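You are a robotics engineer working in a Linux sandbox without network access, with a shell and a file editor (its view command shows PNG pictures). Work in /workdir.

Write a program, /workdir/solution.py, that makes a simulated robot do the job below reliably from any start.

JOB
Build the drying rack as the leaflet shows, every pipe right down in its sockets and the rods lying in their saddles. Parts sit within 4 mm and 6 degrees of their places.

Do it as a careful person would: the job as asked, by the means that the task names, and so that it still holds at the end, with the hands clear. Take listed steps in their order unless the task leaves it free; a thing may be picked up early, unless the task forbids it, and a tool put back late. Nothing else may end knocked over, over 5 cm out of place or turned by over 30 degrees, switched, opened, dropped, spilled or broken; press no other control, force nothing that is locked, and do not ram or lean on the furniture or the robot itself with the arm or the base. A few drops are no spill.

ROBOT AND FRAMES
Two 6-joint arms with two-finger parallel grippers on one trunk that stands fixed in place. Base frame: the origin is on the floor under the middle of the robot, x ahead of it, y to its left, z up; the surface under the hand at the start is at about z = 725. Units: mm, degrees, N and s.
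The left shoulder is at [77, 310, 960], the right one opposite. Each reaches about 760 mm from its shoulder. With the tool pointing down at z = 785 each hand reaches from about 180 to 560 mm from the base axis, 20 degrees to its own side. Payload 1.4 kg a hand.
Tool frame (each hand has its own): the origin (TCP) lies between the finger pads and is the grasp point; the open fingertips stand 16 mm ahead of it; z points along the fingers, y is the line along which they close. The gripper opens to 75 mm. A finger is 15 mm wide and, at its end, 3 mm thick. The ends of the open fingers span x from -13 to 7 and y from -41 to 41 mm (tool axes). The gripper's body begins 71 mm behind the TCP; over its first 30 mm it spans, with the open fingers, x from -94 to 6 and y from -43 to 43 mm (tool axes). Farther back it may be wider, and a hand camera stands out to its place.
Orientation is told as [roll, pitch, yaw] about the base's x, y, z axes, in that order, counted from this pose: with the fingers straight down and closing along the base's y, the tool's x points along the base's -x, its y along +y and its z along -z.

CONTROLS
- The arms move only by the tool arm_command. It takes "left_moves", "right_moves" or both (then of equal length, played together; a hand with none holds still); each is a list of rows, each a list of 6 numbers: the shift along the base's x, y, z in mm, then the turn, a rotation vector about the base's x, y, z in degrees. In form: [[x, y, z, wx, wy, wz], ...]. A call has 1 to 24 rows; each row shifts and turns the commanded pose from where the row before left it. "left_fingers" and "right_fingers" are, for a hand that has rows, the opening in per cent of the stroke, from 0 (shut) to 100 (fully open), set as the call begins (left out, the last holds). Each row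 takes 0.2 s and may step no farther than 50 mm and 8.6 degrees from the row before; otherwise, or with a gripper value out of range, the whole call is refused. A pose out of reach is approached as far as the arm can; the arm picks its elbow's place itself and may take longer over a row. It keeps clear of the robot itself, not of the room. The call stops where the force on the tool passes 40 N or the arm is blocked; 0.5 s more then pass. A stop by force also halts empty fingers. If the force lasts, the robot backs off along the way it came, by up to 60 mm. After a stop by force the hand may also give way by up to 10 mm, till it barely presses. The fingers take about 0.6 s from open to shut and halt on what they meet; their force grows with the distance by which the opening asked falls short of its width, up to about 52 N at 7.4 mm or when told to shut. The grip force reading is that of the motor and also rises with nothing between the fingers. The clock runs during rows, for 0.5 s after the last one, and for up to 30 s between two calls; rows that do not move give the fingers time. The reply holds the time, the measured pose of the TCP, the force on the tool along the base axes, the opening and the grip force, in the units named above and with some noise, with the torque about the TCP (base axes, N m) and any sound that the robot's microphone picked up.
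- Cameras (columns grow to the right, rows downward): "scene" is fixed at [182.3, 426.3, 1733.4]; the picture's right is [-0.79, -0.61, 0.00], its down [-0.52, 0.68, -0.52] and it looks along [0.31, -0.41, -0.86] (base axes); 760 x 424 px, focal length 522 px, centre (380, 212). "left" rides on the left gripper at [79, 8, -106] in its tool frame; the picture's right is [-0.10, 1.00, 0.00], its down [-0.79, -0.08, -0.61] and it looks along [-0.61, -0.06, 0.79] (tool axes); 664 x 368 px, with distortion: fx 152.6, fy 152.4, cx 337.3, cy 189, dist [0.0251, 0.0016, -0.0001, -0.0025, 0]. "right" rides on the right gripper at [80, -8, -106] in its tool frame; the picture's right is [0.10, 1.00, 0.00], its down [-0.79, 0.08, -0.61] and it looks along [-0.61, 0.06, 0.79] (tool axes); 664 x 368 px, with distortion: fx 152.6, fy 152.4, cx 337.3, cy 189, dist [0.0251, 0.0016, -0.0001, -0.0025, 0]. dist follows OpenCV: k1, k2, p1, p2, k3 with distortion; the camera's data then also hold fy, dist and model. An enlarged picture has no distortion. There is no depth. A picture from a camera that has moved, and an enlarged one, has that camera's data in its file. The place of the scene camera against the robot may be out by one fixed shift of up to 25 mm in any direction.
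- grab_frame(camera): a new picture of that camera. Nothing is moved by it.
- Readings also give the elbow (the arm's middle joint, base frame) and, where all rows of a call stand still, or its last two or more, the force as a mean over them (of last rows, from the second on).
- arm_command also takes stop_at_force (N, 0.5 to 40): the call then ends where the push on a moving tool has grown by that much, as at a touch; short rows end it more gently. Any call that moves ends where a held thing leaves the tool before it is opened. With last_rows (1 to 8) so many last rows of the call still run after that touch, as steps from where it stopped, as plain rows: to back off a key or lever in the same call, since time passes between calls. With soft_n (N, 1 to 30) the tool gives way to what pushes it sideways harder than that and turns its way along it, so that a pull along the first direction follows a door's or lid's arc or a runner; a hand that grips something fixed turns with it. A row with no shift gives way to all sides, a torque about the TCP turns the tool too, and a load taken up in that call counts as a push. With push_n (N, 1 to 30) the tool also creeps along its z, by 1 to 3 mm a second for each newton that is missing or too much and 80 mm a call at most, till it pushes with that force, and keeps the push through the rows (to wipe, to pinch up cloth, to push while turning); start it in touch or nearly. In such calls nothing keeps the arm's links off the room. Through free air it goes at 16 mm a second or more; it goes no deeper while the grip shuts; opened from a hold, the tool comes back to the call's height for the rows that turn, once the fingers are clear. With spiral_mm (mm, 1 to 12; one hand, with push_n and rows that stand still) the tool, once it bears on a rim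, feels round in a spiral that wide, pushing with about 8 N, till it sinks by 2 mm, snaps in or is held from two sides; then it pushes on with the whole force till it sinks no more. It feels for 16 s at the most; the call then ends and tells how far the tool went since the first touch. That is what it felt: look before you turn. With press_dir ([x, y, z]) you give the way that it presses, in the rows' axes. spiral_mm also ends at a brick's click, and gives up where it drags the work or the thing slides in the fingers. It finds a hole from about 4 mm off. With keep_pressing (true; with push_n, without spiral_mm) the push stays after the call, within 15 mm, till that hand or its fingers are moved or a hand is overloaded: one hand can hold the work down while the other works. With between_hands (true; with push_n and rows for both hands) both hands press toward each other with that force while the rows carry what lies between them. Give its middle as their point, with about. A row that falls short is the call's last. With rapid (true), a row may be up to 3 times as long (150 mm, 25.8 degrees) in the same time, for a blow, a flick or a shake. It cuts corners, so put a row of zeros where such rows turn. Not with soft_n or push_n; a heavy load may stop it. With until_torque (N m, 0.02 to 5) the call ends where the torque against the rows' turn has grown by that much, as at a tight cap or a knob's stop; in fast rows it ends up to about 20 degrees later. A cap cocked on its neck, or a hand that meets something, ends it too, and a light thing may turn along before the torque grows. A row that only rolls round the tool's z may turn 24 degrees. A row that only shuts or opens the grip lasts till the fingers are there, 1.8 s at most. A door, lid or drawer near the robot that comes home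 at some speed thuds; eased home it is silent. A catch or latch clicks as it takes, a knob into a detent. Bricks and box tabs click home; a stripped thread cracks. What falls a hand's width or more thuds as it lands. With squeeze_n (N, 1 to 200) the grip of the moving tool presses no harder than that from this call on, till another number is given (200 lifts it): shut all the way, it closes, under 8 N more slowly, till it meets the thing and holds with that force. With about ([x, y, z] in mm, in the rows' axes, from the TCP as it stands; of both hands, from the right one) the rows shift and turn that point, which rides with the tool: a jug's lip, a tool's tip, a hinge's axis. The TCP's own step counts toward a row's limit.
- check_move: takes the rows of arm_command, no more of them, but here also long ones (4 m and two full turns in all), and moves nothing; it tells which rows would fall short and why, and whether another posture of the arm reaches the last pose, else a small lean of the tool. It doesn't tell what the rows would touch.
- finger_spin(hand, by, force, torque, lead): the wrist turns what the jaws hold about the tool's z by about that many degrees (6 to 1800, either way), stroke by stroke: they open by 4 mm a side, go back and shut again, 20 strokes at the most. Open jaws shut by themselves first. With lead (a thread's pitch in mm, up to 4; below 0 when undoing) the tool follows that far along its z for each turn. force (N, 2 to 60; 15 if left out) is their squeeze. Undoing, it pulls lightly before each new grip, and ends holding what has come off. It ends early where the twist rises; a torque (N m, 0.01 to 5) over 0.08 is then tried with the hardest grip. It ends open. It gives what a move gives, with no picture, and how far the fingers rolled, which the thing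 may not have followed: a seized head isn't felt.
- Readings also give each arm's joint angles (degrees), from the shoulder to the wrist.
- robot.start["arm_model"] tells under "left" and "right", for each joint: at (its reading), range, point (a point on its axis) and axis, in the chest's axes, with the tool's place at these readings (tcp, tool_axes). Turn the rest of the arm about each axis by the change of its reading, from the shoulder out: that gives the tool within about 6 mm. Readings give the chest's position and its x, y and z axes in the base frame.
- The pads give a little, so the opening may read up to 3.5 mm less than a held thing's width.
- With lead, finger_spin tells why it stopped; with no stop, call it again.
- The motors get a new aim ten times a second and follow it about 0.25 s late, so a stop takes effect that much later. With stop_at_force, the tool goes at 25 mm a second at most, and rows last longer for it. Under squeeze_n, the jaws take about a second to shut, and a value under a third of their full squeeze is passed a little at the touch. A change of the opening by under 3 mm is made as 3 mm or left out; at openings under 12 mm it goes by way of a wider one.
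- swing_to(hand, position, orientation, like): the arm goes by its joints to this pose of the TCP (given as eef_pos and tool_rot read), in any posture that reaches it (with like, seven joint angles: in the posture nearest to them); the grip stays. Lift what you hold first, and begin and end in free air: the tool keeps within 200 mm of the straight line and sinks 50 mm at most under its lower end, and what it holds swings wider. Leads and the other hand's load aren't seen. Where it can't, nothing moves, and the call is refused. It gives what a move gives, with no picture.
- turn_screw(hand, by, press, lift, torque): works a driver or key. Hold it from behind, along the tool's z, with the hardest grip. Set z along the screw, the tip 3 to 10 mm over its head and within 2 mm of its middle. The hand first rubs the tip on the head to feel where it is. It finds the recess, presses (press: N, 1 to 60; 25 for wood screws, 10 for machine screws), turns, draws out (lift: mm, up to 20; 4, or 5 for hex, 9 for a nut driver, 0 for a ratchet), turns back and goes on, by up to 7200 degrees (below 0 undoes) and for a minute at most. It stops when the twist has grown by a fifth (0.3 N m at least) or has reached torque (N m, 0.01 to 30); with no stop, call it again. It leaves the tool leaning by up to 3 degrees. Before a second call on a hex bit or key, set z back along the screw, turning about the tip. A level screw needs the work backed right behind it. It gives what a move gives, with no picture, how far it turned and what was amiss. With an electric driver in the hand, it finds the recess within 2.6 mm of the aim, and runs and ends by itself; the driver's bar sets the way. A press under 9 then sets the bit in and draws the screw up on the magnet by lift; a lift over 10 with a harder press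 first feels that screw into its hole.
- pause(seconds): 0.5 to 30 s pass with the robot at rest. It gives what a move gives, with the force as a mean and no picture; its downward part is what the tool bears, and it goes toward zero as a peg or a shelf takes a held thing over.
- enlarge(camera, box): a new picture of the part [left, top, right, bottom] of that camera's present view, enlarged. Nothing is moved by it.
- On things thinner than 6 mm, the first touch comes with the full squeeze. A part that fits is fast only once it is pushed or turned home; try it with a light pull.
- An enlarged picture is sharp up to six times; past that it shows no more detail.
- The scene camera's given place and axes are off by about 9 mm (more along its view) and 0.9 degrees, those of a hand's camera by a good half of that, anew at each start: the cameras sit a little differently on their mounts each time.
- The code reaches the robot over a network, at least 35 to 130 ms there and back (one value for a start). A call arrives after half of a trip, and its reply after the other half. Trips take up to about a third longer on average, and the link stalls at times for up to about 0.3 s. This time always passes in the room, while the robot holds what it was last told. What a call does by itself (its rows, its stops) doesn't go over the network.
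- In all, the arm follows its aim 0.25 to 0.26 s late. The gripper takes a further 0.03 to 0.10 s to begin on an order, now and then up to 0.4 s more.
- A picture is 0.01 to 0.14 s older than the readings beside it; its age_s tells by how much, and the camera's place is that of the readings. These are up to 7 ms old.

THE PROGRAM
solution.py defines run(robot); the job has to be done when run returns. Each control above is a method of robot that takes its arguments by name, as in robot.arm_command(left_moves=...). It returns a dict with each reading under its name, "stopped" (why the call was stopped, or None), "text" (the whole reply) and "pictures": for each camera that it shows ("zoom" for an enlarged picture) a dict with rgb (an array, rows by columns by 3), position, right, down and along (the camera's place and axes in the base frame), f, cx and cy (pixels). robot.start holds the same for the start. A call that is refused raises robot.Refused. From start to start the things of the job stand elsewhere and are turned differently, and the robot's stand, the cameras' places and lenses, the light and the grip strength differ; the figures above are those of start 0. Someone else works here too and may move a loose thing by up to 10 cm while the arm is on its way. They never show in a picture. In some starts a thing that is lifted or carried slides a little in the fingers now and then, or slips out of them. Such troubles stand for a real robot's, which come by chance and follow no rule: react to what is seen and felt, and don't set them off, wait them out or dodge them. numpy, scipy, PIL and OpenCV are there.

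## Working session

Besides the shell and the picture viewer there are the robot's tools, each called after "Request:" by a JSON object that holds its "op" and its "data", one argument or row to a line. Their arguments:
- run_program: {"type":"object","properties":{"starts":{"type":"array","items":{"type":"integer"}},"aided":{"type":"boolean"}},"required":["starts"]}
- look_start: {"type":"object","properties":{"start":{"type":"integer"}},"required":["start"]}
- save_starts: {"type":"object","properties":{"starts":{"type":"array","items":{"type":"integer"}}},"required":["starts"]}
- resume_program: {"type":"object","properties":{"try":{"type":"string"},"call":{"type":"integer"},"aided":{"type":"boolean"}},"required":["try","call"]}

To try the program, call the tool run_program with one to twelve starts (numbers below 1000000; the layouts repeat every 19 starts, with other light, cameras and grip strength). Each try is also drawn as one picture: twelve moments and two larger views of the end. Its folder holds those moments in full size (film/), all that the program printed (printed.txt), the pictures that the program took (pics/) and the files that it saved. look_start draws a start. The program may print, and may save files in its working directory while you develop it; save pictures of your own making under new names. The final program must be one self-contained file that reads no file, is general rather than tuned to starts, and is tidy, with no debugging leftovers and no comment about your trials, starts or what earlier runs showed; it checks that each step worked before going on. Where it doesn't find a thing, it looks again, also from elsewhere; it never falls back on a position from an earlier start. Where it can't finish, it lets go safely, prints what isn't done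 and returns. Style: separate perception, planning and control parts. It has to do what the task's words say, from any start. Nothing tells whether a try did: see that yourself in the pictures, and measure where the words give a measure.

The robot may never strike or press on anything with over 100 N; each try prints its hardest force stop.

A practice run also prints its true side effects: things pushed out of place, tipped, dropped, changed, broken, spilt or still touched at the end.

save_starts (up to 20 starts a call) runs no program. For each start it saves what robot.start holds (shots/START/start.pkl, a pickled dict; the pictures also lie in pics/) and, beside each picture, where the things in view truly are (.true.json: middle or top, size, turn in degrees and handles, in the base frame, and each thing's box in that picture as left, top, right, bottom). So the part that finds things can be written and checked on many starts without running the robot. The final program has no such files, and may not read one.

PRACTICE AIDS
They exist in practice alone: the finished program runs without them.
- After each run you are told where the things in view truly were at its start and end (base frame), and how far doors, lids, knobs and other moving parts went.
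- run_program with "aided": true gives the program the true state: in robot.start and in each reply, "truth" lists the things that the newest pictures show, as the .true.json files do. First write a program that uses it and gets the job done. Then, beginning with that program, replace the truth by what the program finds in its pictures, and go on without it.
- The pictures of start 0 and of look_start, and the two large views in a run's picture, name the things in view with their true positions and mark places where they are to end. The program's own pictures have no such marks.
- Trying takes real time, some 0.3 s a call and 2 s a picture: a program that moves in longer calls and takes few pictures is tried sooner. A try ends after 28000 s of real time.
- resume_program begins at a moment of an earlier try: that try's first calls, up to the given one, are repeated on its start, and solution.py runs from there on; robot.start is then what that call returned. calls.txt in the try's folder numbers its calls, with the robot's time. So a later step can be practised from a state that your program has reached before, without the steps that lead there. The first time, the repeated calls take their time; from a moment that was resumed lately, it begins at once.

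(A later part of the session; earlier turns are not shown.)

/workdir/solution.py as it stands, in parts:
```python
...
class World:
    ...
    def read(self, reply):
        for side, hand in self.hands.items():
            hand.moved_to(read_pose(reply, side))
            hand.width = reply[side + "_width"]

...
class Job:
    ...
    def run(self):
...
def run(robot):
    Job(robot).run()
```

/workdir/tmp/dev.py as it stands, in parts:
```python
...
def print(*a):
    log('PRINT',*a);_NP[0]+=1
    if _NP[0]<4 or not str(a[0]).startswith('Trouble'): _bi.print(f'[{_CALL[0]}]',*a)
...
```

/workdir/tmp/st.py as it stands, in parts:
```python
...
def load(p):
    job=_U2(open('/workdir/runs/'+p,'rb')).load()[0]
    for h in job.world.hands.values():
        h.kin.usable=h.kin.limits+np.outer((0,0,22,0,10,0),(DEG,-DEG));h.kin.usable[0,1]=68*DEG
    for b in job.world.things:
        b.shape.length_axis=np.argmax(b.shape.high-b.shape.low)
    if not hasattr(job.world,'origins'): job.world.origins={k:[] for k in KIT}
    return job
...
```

View /workdir/runs/033_start505/film.png

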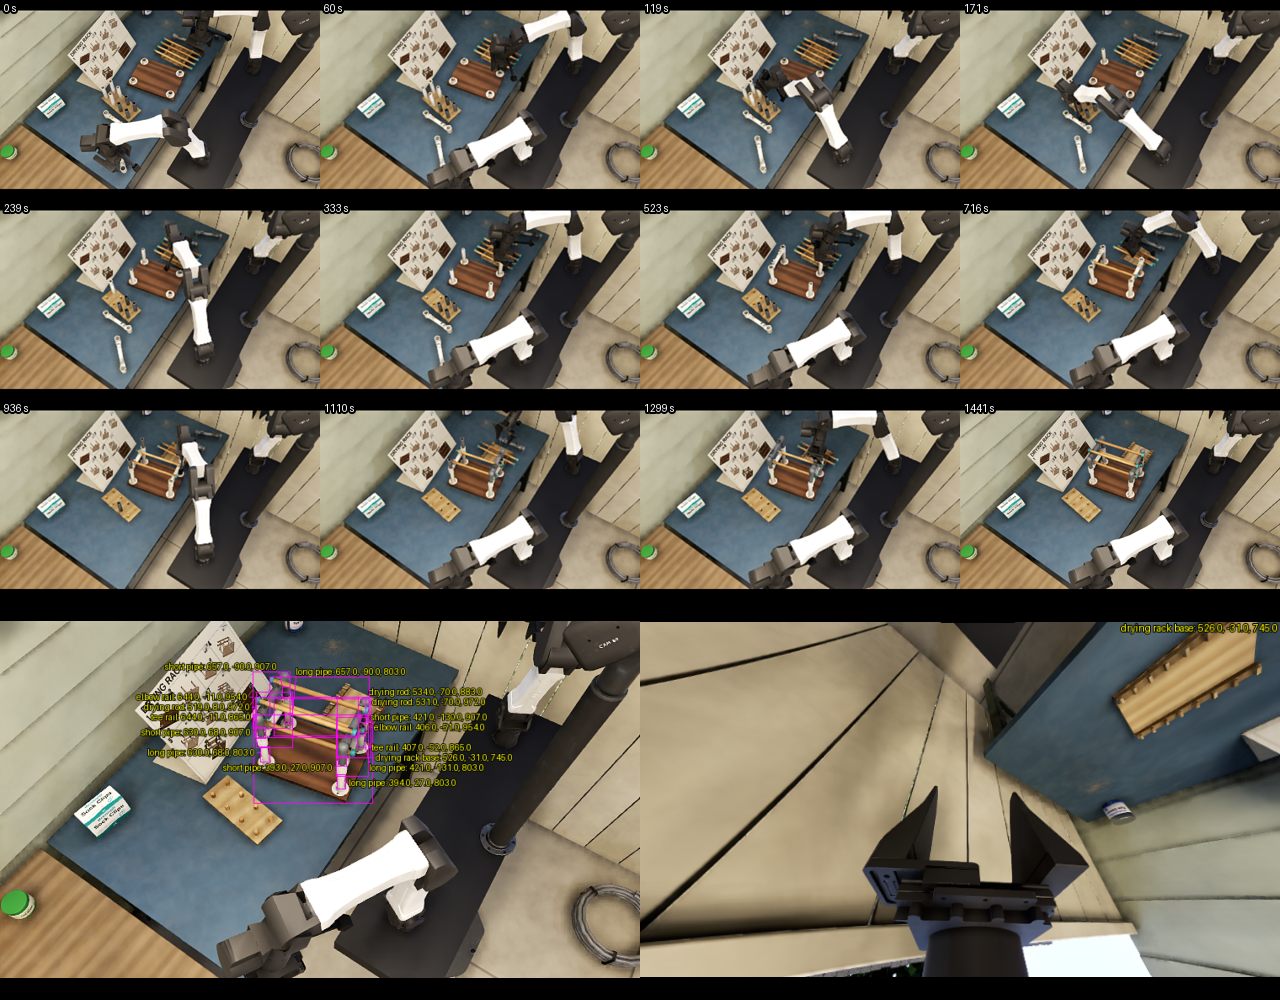

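```bash
cd /workdir; cat > tmp/fin.py <<'E'
import numpy as np
D={278:((523,-102,-100),[(623,3),(582,-234),(424,-206),(466,30)],[(545,17),(504,-220)],[(624,3),(583,-234),(466,31),(425,-207)],[(546,17),(504,-221)],[(486,-92,972),(563,-110,883),(485,-94,883)]),
316:((523,-102,-100),[(623,2),(582,-234),(424,-206),(466,30)],[(545,16),(504,-220)],[(624,2),(583,-233),(466,30),(425,-207)],[(545,16),(504,-220)],[(486,-91,972),(563,-112,883),(484,-98,883)]),
500:((569,196,-4),[(683,107),(444,125),(694,267),(455,284)],[(449,204),(689,187)],[(683,107),(444,125),(694,266),(455,284)],[(450,204),(689,186)],[(574,235,883),(566,156,883),(571,235,972)]),
501:((436,97,-85),[(527,-16),(505,223),(346,209),(367,-30)],[(426,216),(447,-22)],[(368,-29),(346,209),(527,-16),(506,224)],[(448,-23),(426,216)],[(476,101,883),(398,91,972),(396,94,883)]),
502:((450,103,-88),[(534,-14),(527,226),(374,-19),(367,221)],[(446,223),(454,-17)],[(374,-19),(366,221),(534,-14),(526,225)],[(446,223),(454,-16)],[(410,104,972),(411,101,883),(489,109,972)]),
503:((483,98,-80),[(425,-35),(541,230),(384,202),(583,-6)],[(463,216),(505,-20)],[(426,-35),(383,202),(584,-6),(541,230)],[(506,-20),(462,215)],[(445,91,972),(524,103,883),(444,91,883)]),
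504:((475,21,-9),[(606,81),(344,-40),(581,-77),(368,118)],[(594,2),(356,40)],[(368,119),(344,-39),(606,82),(582,-77)],[(355,40),(594,3)],[(484,60,883),(470,-19,883),(480,61,972)]),
505:((526,-31,10),[(630,68),(657,-90),(421,-131),(394,27)],[(407,-52),(644,-11)],[(421,-130),(657,-90),(393,27),(630,68)],[(406,-51),(644,-11)],[(534,-70,883),(519,8,972),(531,-70,972)]),
506:((523,-102,-100),[(623,2),(582,-234),(424,-207),(466,30)],[(544,16),(504,-220)],[(623,2),(583,-234),(466,30),(425,-207)],[(545,16),(504,-221)],[(485,-95,972),(564,-107,883),(485,-95,883)]),
507:((450,127,4),[(576,55),(336,39),(564,215),(324,198)],[(330,119),(570,135)],[(336,40),(325,199),(576,55),(564,215)],[(330,120),(570,135)],[(454,88,883),(445,167,972),(447,167,883)]),
508:((374,30,-16),[(282,141),(236,-13),(512,74),(467,-80)],[(489,-3),(259,64)],[(281,141),(236,-12),(511,73),(467,-80)],[(258,65),(489,-4)],[(387,68,883),(362,-8,883),(384,70,972)]),
509:((351,105,-9),[(457,7),(482,165),(220,45),(245,203)],[(233,124),(470,86)],[(220,45),(245,203),(483,165),(458,7)],[(233,124),(470,87)],[(357,144,883),(344,66,883),(356,146,972)])}
for n,(b,L,T,S,E,R) in D.items():
    c=np.mean(L,0);P=np.array(L)-c
    def loc(p,a): p=np.array(p)[:,:2]-c;return np.c_[p@[np.cos(a),np.sin(a)],p@[-np.sin(a),np.cos(a)]]
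    A=np.radians(b[2]+np.arange(-1,1,.02));a=min(A,key=lambda a:((abs(loc(L,a))-[120,80])**2).sum())
    off=lambda p,h:np.linalg.norm(abs(loc(p,a))-h,axis=1)
    print(n,'long %.1f tee %.1f short %.1f elbow %.1f'%(off(L,[120,80]).max(),off(T,[120,0]).max(),off(S,[120,80]).max(),off(E,[120,0]).max()),'rods',off(R,[0,40]).round(1),[r[2] for r in R])
E
python tmp/fin.py
for n in 502 316 278; do echo == $n; grep -n "CENTRE\|centred\|SEATED\|PRINT\|RECOVER\|INSERT.*rod\|SOUND" runs/033_start$n/log.txt | tail -16 | cut -c1-330; done; grep -n "copy\." solution.py
```

```text
278 long 0.4 tee 1.0 short 1.2 elbow 1.6 rods [3.3 1.4 1.1] [972, 883, 883]
316 long 0.5 tee 1.1 short 1.7 elbow 1.1 rods [4.4 3.1 3. ] [972, 883, 883]
500 long 0.6 tee 0.5 short 1.0 elbow 1.2 rods [2.2 0.2 1.1] [883, 883, 972]
501 long 0.4 tee 1.0 short 1.4 elbow 1.1 rods [0.9 2.5 1.1] [883, 972, 883]
502 long 0.2 tee 1.0 short 1.2 elbow 1.0 rods [1.8 1.4 4.6] [972, 883, 972]
503 long 0.8 tee 0.9 short 1.2 elbow 1.9 rods [1.2 2.2 0.3] [972, 883, 883]
504 long 0.5 tee 1.1 short 1.1 elbow 1.6 rods [3.1 1.4 1.3] [883, 883, 972]
505 long 0.4 tee 0.3 short 0.8 elbow 1.6 rods [1.9 0.3 1.6] [883, 972, 972]
506 long 0.4 tee 1.1 short 1.2 elbow 1.1 rods [0.7 2.3 0.7] [972, 883, 883]
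507 long 0.8 tee 0.8 short 1.5 elbow 1.7 rods [1.6 2.2 0.4] [883, 972, 883]
508 long 0.7 tee 0.5 short 1.1 elbow 1.4 rods [1.8 1.  1.8] [883, 883, 972]
509 long 0.1 tee 0.5 short 1.1 elbow 1.1 rods [0.6 0.8 2. ] [883, 883, 972]
== 502
817:[594 1009s]   SEATED right TT [0.1 1.3 0.5 0.5 0.4] [-0.1  0.4  0.6  0.2  0.4]
823:[596 1014s]   SEATED right TT [0.2 1.2 0.5 0.4 0.2] [0.1 0.2 0.5 0.  0.1]
824:[596 1014s]   SEATED scene NN [0.2 1.2 0.5 0.4 0.2] [0.1 0.2 0.5 0.  0.1]
873:[635 1075s]   SEATED right T [ 0.1  0.2  0.6 -0.2  0. ]
883:[648 1097s] INSERT right rod [  0. -40. 247.] [492.7 105.2 971.5]
924:[677 1140s]   CENTRE [-0.2  1.1  2.7]
925:[677 1140s]   centred [-0.2  1.1  2.7]
929:[680 1144s]   SEATED right T [ 0.9  1.4  0.7 -0.   0.6]
932:[681 1150s] PRINT Trouble: a pose was out of reach.
933:[681 1150s] RECOVER Stopped('a pose was out of reach') 03, in go     arm.travel(corners, **options)     ~~~~~~~~~~^^^^^^^^^^^^^^^^^^^^   File "solution.py", line 1848, in travel     self.follow(fine[np.rint(t * (len(fine) - 1)).astype(int)], hold=2, **options)     ~~~~~~~~~~~^^^^^^^^^^^^^^^^^^^^^^^^^^^^^^^^^^^^^^^^^^^^^^^^^^
945:[697 1175s] INSERT right rod [  0.  40. 247.] [412.5 103.2 971.8]
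969:[714 1203s]   CENTRE [0.7 0.8 2. ]
970:[714 1203s]   centred [0.7 0.8 2. ]
974:[717 1207s]   SEATED right T [ 0.6  1.   0.8 -0.   0.2]
1012:[722 1217s]   SEATED left NNNNTTTTNNNNTTTT [ 1.   1.1  0.8 -0.   0.6] [2.2 0.4 0.8 0.  0.1]
1013:[723 1222s] PRINT The rack is built.
== 316
1152:[684 1322s] RECOVER Failed('the elbow rail did not go in')   File "solution.py", line 2474, in g     r=f(self,*a,**k)   File "solution.py", line 2331, in fit     seat = worker.insert(arm, place, found[1]).seat()            ~~~~~~~~~~~~~^^^^^^^^^^^^^^^^^^^^^^   File "solution.py", line 2474, in g     r=f(self,*a,**k)   File 
1189:[691 1338s]   SEATED left NNNNTTTTTTTT [ 0.1 -0.1  0.6  0.1  0.2] [ 0.  -0.5  0.2  0.1  0.1]
1196:[693 1343s]   SEATED left TT [ 0.1 -0.2  0.5  0.3  0.2] [ 0.2 -0.7  0.6 -0.5  0.3]
1202:[695 1346s]   SEATED left TT [ 0.2 -0.1  0.3 -0.   0.1] [0.2 0.1 0.5 0.1 0.3]
1207:[696 1346s]   SEATED scene TT [ 0.3  0.5  0.4 -0.   0.1] [0.3 0.3 0.3 0.  0.3]
1261:[732 1401s]   SEATED right T [ 0.4  0.6  0.7 -0.2  0.1]
1268:[734 1404s]   SEATED right TT [-0.3 -1.2  0.5  0.   0.1] [-1.8 -2.2  0.5 -0.   0.1]
1274:[736 1408s]   SEATED right TT [-0.2 -0.6  0.3  0.5  0.1] [-1.4 -1.3  0.7  0.1  0.1]
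1280:[737 1408s]   SEATED scene TT [-0.1 -0.6  0.6  0.1  0.1] [-1.2 -0.9  0.5  0.2  0.2]
1342:[785 1479s]   SEATED right T [ 0.  -1.2  0.6 -0.2 -0.6]
1352:[798 1501s] INSERT right rod [  0. -40. 247.] [ 564.2 -108.5  972.7]
1435:[853 1578s]   SEATED right T [-1.2 -0.6  0.7 -0.   0.2]
1443:[865 1599s] INSERT right rod [  0.  40. 247.] [485.1 -94.4 972.4]
1521:[915 1670s]   SEATED right T [-0.7 -0.6  0.6 -0.   0.3]
1559:[918 1672s]   SEATED right NNNNTTTTNNNNTTTT [ 0.8 -1.   1.   0.   0.1] [ 1.5 -1.1  0.9 -0.   0.4]
1560:[920 1681s] PRINT The rack is built.
== 278
913:[625 1139s]   SEATED left TT [ 1.2 -1.5  0.3 -0.1  0.5] [ 1.8 -0.7  0.6  0.3  0.1]
919:[627 1144s]   SEATED left TT [ 1.1 -1.5  0.4 -0.   0.4] [ 1.5 -0.9  0.6  0.3  0.2]
925:[628 1144s]   SEATED scene TT [ 0.9 -1.   0.2  0.1  0.3] [ 1.2 -0.5  0.2  0.1  0.2]
979:[674 1219s]   SEATED right T [-0.9 -2.8  0.9  0.1 -0.2]
986:[676 1223s]   SEATED right TT [-0.9 -0.9  0.5 -0.  -0. ] [-1.  -1.7  0.6  0.4 -0.1]
992:[678 1227s]   SEATED right TT [-1.1 -0.9  0.4  0.4 -0.1] [-1.  -1.3  0.7  0.3 -0. ]
998:[679 1227s]   SEATED scene TT [-0.6 -1.1  0.7  0.3  0.2] [-0.3 -0.9  0.8  0.3  0.1]
1037:[712 1278s]   SEATED right T [-0.2 -1.9  0.7 -0.1 -0.2]
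1045:[723 1298s] INSERT right rod [  0. -40. 247.] [ 565.1 -108.5  972. ]
1128:[776 1378s]   CENTRE [-2.6 -1.3  1.6]
1134:[781 1386s]   centred [-0.1 -2.   3.2]
1138:[784 1389s]   SEATED right T [-0.4 -0.8  0.8  0.  -0.3]
1146:[796 1411s] INSERT right rod [  0.  40. 247.] [486.2 -94.8 972. ]
1225:[847 1491s]   SEATED right T [-0.2 -1.4  0.5 -0.   0.8]
1262:[850 1494s]   SEATED right NNNNTTTTNNNNTTTT [ 0.5 -1.4  1.   0.  -0.1] [ 1.3 -1.6  0.8  0.   0.7]
1263:[852 1503s] PRINT The rack is built.
1451:        room = copy.copy(self)
```

```bash
cd /workdir; grep -n "def centre" -A42 solution.py; grep -n "centre(" solution.py; grep -H "SOUND" runs/033_*/log.txt | cut -c1-200; cat runs/033_*/printed.txt | wc -l; grep -c "PRINT Trouble" runs/033_*/log.txt
```

```text
2236:    def centre(self, arm, joint):
2237-        """Slides a rod along its saddles to its place over the base."""
2238-        T = joint.part.pose()
2239-        miss = (self.world.base.pose() @ joint.place.home - T)[:3, 3] @ T[:3, 2]
2240-        if abs(miss) > 1.2:
2241-            goal = shifted(arm.hand.pose(), T[:3, 2] * np.clip(miss, -3, 3))
2242-            arm.trim(goal, np.diag(1 / np.array([0.9, 0.9, 2, DEG, DEG, 0.6 * DEG])), 4)
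2243-            arm.relax()
2244-
2245-    def work_in(self, arm, joint, depth, presses):
2246-        """Presses on a part, with one force and wiggle after the other, until it is that deep in."""
2247-        for force, wiggle in [*presses, (0, None)]:
2248-            if joint.part.kind in RAILS:   # a rail that bears on one end tilts in the jaws
2249-                self.world.loosen(joint.part, self.world.doubt(joint.part) * 0.2)
2250-                self.eyes.look(arm.side, [joint.part])
2251-            if not force or joint.deeper_than(depth) or joint.askew() or not joint.in_line():
2252-                break
2253-            point = joint.sticking_point()
2254-            arm.press(force, point, {"shiver": arm.shiver(), "rock": arm.rock(point, 3.5 * DEG), None: []}[wiggle])
2255-
2256-    def let_go(self, arm):
2257-        """Opens the jaws and backs them off the part."""
2258-        part = self.world.held(arm.hand)
2259-        self.world.attach(part, None)
2260-        arm.grip(open_width(part.kind))
2261-        arm.follow(arm.line(stand_off(arm.hand, part, arm.hand.pose()), 50), hold=2)
2262-
2263-    def set_down(self, arm):
2264-        """Lays the held part on a free spot of the table."""
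2265-        part = self.world.held(arm.hand)
2266-        found = resting_place(self.world, part)
2267-        if found is None:
2268-            raise Failed(f"there is no room to put the {part.kind.name} down")
2269-        self.goal, rest = found
2270-        self.go(arm, shifted(self.goal, EZ * 30))
2271-        arm.feel()
2272-        arm.follow(arm.line(shifted(self.goal, -EZ * 3), 20), hold=2)
2273-        arm.relax()
2274-        self.let_go(arm)
2275-        lying = shifted(part.pose(), EZ * (rest[2, 3] - part.pose()[2, 3]))
2276-        self.world.put(part, None, lying, spread((7, 7, 1.5), (2, 2, 5)))
2277-
2278-    def back_off(self, arm):
2209:                    self.centre(arm, joint)
2236:    def centre(self, arm, joint):
20
runs/033_start278/log.txt:2
runs/033_start316/log.txt:2
runs/033_start500/log.txt:0
runs/033_start501/log.txt:0
runs/033_start502/log.txt:1
runs/033_start503/log.txt:0
runs/033_start504/log.txt:1
runs/033_start505/log.txt:1
runs/033_start506/log.txt:0
runs/033_start507/log.txt:0
runs/033_start508/log.txt:1
runs/033_start509/log.txt:0
```

```bash
cd /workdir; for p in 505:371 278:229; do n=${p%:*}; c=${p#*:}; echo == $n; grep -n "PICK\|INSERT\|STOPPED\|PRINT\|FORGET\|SEARCH\|CONFIRMED\|SETDOWN" runs/033_start$n/log.txt | awk -F'[][ ]' -v c=$c '$2>c-25 && $2<c+60' | cut -c1-220; done; echo == 502; sed -n '920,932p;1005,1012p' runs/033_start502/log.txt | cut -c1-170; grep -n -i "start [0-9]\|trial run\|earlier run\|debug\|TODO\|layout [0-9]" solution.py; tail -12 solution.py
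python - <<'E'
import pickle,glob,importlib.util,builtins,dis,types
spec=importlib.util.spec_from_file_location('s','solution.py');m=importlib.util.module_from_spec(spec);spec.loader.exec_module(m)
def walk(c):
    for i in dis.get_instructions(c):
        if i.opname=='LOAD_GLOBAL': yield i.argval
    for k in c.co_consts:
        if isinstance(k,types.CodeType): yield from walk(k)
print('missing globals:',{n for n in walk(compile(open('solution.py').read(),'s','exec')) if not hasattr(m,n) and not hasattr(builtins,n)})
class Enough(BaseException): pass
class R:
    class Refused(Exception): pass
    def __init__(s,p): s.start=pickle.load(open(p,'rb'))
    def __getattr__(s,n):
        def f(**k): raise Enough(n,list(k))
        return f
for p in sorted(glob.glob('shots/*/start.pkl'))[:3]:
    try: m.run(R(p))
    except Enough as e: print(p,'first call',e)
E
```

```text
== 505
723:[357 650s] PICK right rod#17 [ 516.9 -199.5  748.9] lean 30 grip [-3.  0.  8.] 
742:[370 670s] INSERT right rod [  0. -40. 158.] [534.1 -69.8 883. ]
745:[371 672s] STOPPED time_s: 672.5 left_eef_pos: [204.1, 542.9, 1035.6] left_tool_rot: [-0.5, -15.5, 61.4] left_force: [0.3, 1.0, 0.1] left_torque: [0.0, -0.01, -0.01] left_width: 35.0 left_grasp_force: 0.1 left_joint 
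746:[371 672s] PRINT Trouble: stopped in row 5 (right hand): the held thing left the tool; the commanded pose is now the measured one.
748:[371 672s]    FORGET rod#17 [ 520.4 -199.6  877.5]
752:[374 677s] SEARCH rod [ 520.4 -199.6  725. ]
765:[376 679s]    FORGET elbow rail#23 [ 533.5 -385.2  746.9]
773:[380 693s] CONFIRMED True [ 520.1 -198.9  748.1] [-1. -0.  0.] [0. 0. 1.]
798:[383 696s] PICK right rod#23 [ 519.9 -198.9  748.3] lean 20 grip [-3.  0.  8.] 
813:[394 716s] INSERT right rod [  0. -40. 158.] [533.7 -70.2 883. ]
878:[421 753s] PICK right short pipe#13 [507.9 218.  779.7] lean 60 grip [-3.  0.  1.] 
== 278
393:[218 435s] PICK left tee rail#18 [561.3 388.2 746.6] lean 30 grip [-3. -0.  1.] 
401:[229 456s] STOPPED time_s: 455.7 left_eef_pos: [557.1, 385.0, 784.5] left_tool_rot: [-0.6, -31.2, 72.6] left_force: [0.0, -0.4, -1.4] left_mean force: [0.18, 0.03, -1.13] left_torque: [0.0, -0.02, 0.0] left_width: 0.
402:[229 456s] PRINT Trouble: stopped in row 7 (left hand): the held thing left the tool; the commanded pose is now the measured one.
404:[229 456s]    FORGET tee rail#18 [560.3 388.3 783.2]
405:[232 461s] SEARCH tee rail [560.3 388.3 725. ]
412:[238 479s] CONFIRMED True [542.  396.3 737.5] [-0.2 -1.  -0. ] [-1.   0.2  0. ]
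432:[244 492s] PICK left tee rail#19 [675.6 225.  746.9] lean 40 grip [-3. -0.  1.] 
445:[260 517s] INSERT left tee rail [120.   0. 137.] [546.3  16.5 862. ]
== 502
[677 1140s]    v173 r f211 elbow rail#20 s0.75 w0.75 n10 sh0.03 z1.4 d[-2.   0.1 -0.1 -0.  -0.3 -0. ]
[677 1140s]    v173 r f211 elbow rail#23 s0.64 w0.64 n39 sh0.33 z0.9 d[ 0.8 -0.7  0.3  0.2  0.2  0.4]
[677 1140s]    v173 r f211 rod#22 s0.81 w0.81 n94 sh0.42 z0.3 d[ 0.  -0.1  0.1  0.  -0.   0. ]
[677 1140s]   -> True [  0.1  -0.4 -11.7   0.2  -2.4 -12.4] [-0.7, -1.2, -1.1]
[677 1140s]   CENTRE [-0.2  1.1  2.7]
[677 1140s]   centred [-0.2  1.1  2.7]
[680 1144s]    v174 r f290 base s0.79 w0.75 n39 sh0.14 z0.8 d[-0.1  1.1  0.3  0.1  0.   0.1]
[680 1144s]    v174 r f290 rod#22 s0.85 w0.68 n159 sh0.63 z1.7 d[-0.9 -0.8  2.2 -1.  -0.1 -0.5]
[680 1144s]     settle rod [0.5 1.5 2.5]
[680 1144s]   SEATED right T [ 0.9  1.4  0.7 -0.   0.6]
[680 1144s] PICK right rod#19 [531.4 -85.3 748.9] lean 22 grip [-3. -0.  8.] 
[681 1150s] TEXT right hand out of reach, approached as far as the arm can: row 18 (row 18: the arm can't take that pose from this posture; short by 11.0 mm and 6.0 degre
[681 1150s] PRINT Trouble: a pose was out of reach.
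[722 1217s]     settle short pipe [0.1 0.2 0.5]
[722 1217s]     settle short pipe [-0.5  1.2  0.3]
[722 1217s]     settle short pipe [-0.6  1.2  0.3]
[722 1217s]     settle elbow rail [0.1 0.1 0.8]
[722 1217s]     settle elbow rail [0.3 1.6 0.6]
[722 1217s]     settle rod [0.9 1.3 1.5]
[722 1217s]     settle rod [2.4 0.6 1.2]
[722 1217s]   SEATED left NNNNTTTTNNNNTTTT [ 1.   1.1  0.8 -0.   0.6] [2.2 0.4 0.8 0.  0.1]
                if trouble:
                    self.recover(trouble)
                self.build()
                break
            except (Failed, Stopped) as error:
                trouble, patience = error, patience - getattr(error, "weight", 1)
                print(f"Trouble: {trouble}.")
        self.finish()


def run(robot):
    Job(robot).run()
missing globals: set()
shots/0/start.pkl first call ('enlarge', ['camera', 'box'])
shots/1/start.pkl first call ('enlarge', ['camera', 'box'])
shots/10/start.pkl first call ('enlarge', ['camera', 'box'])
```

View /workdir/runs/033_start502/film.png

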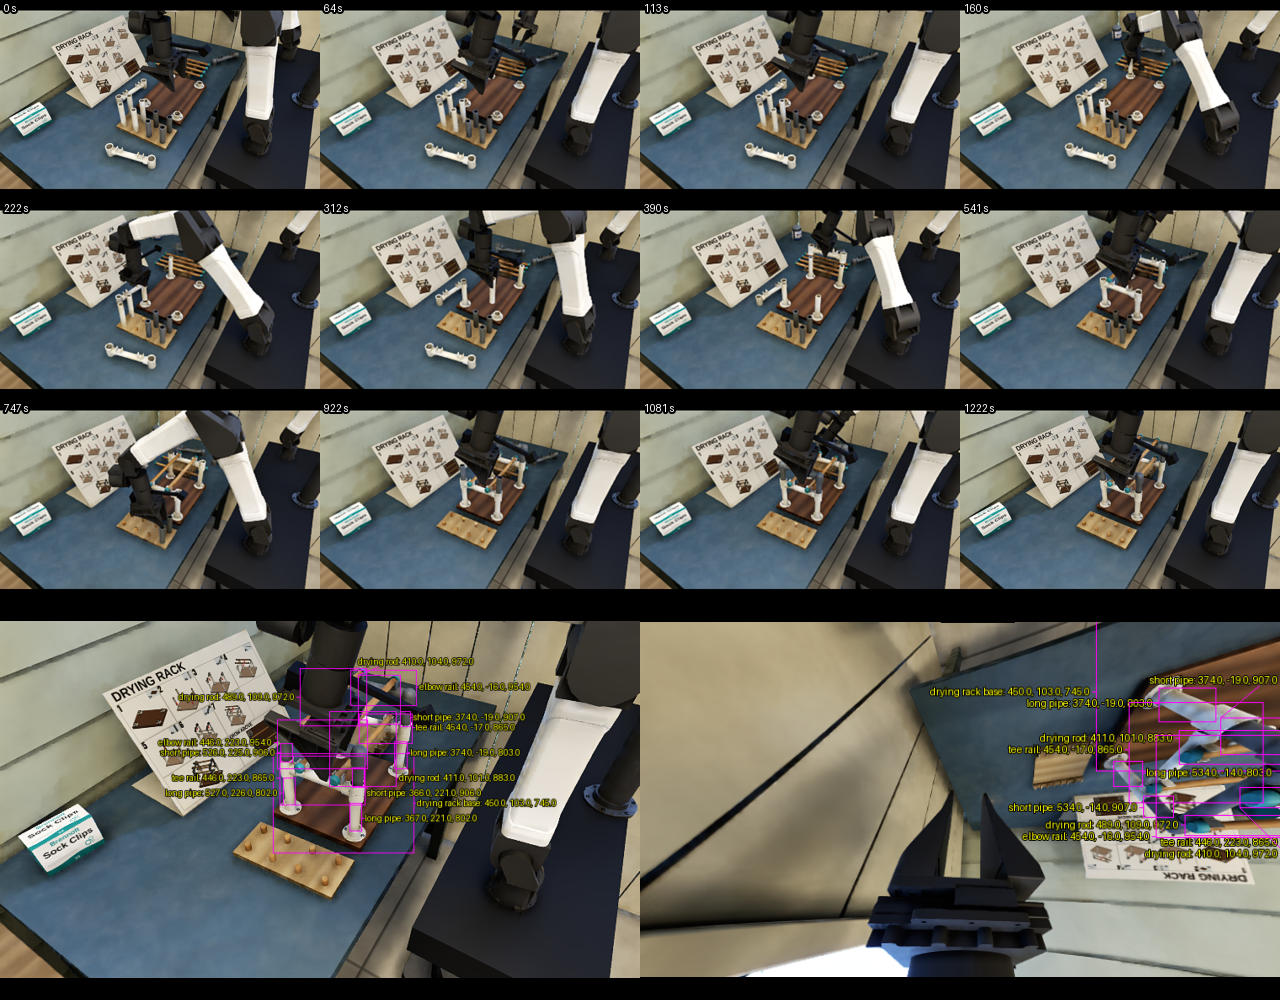

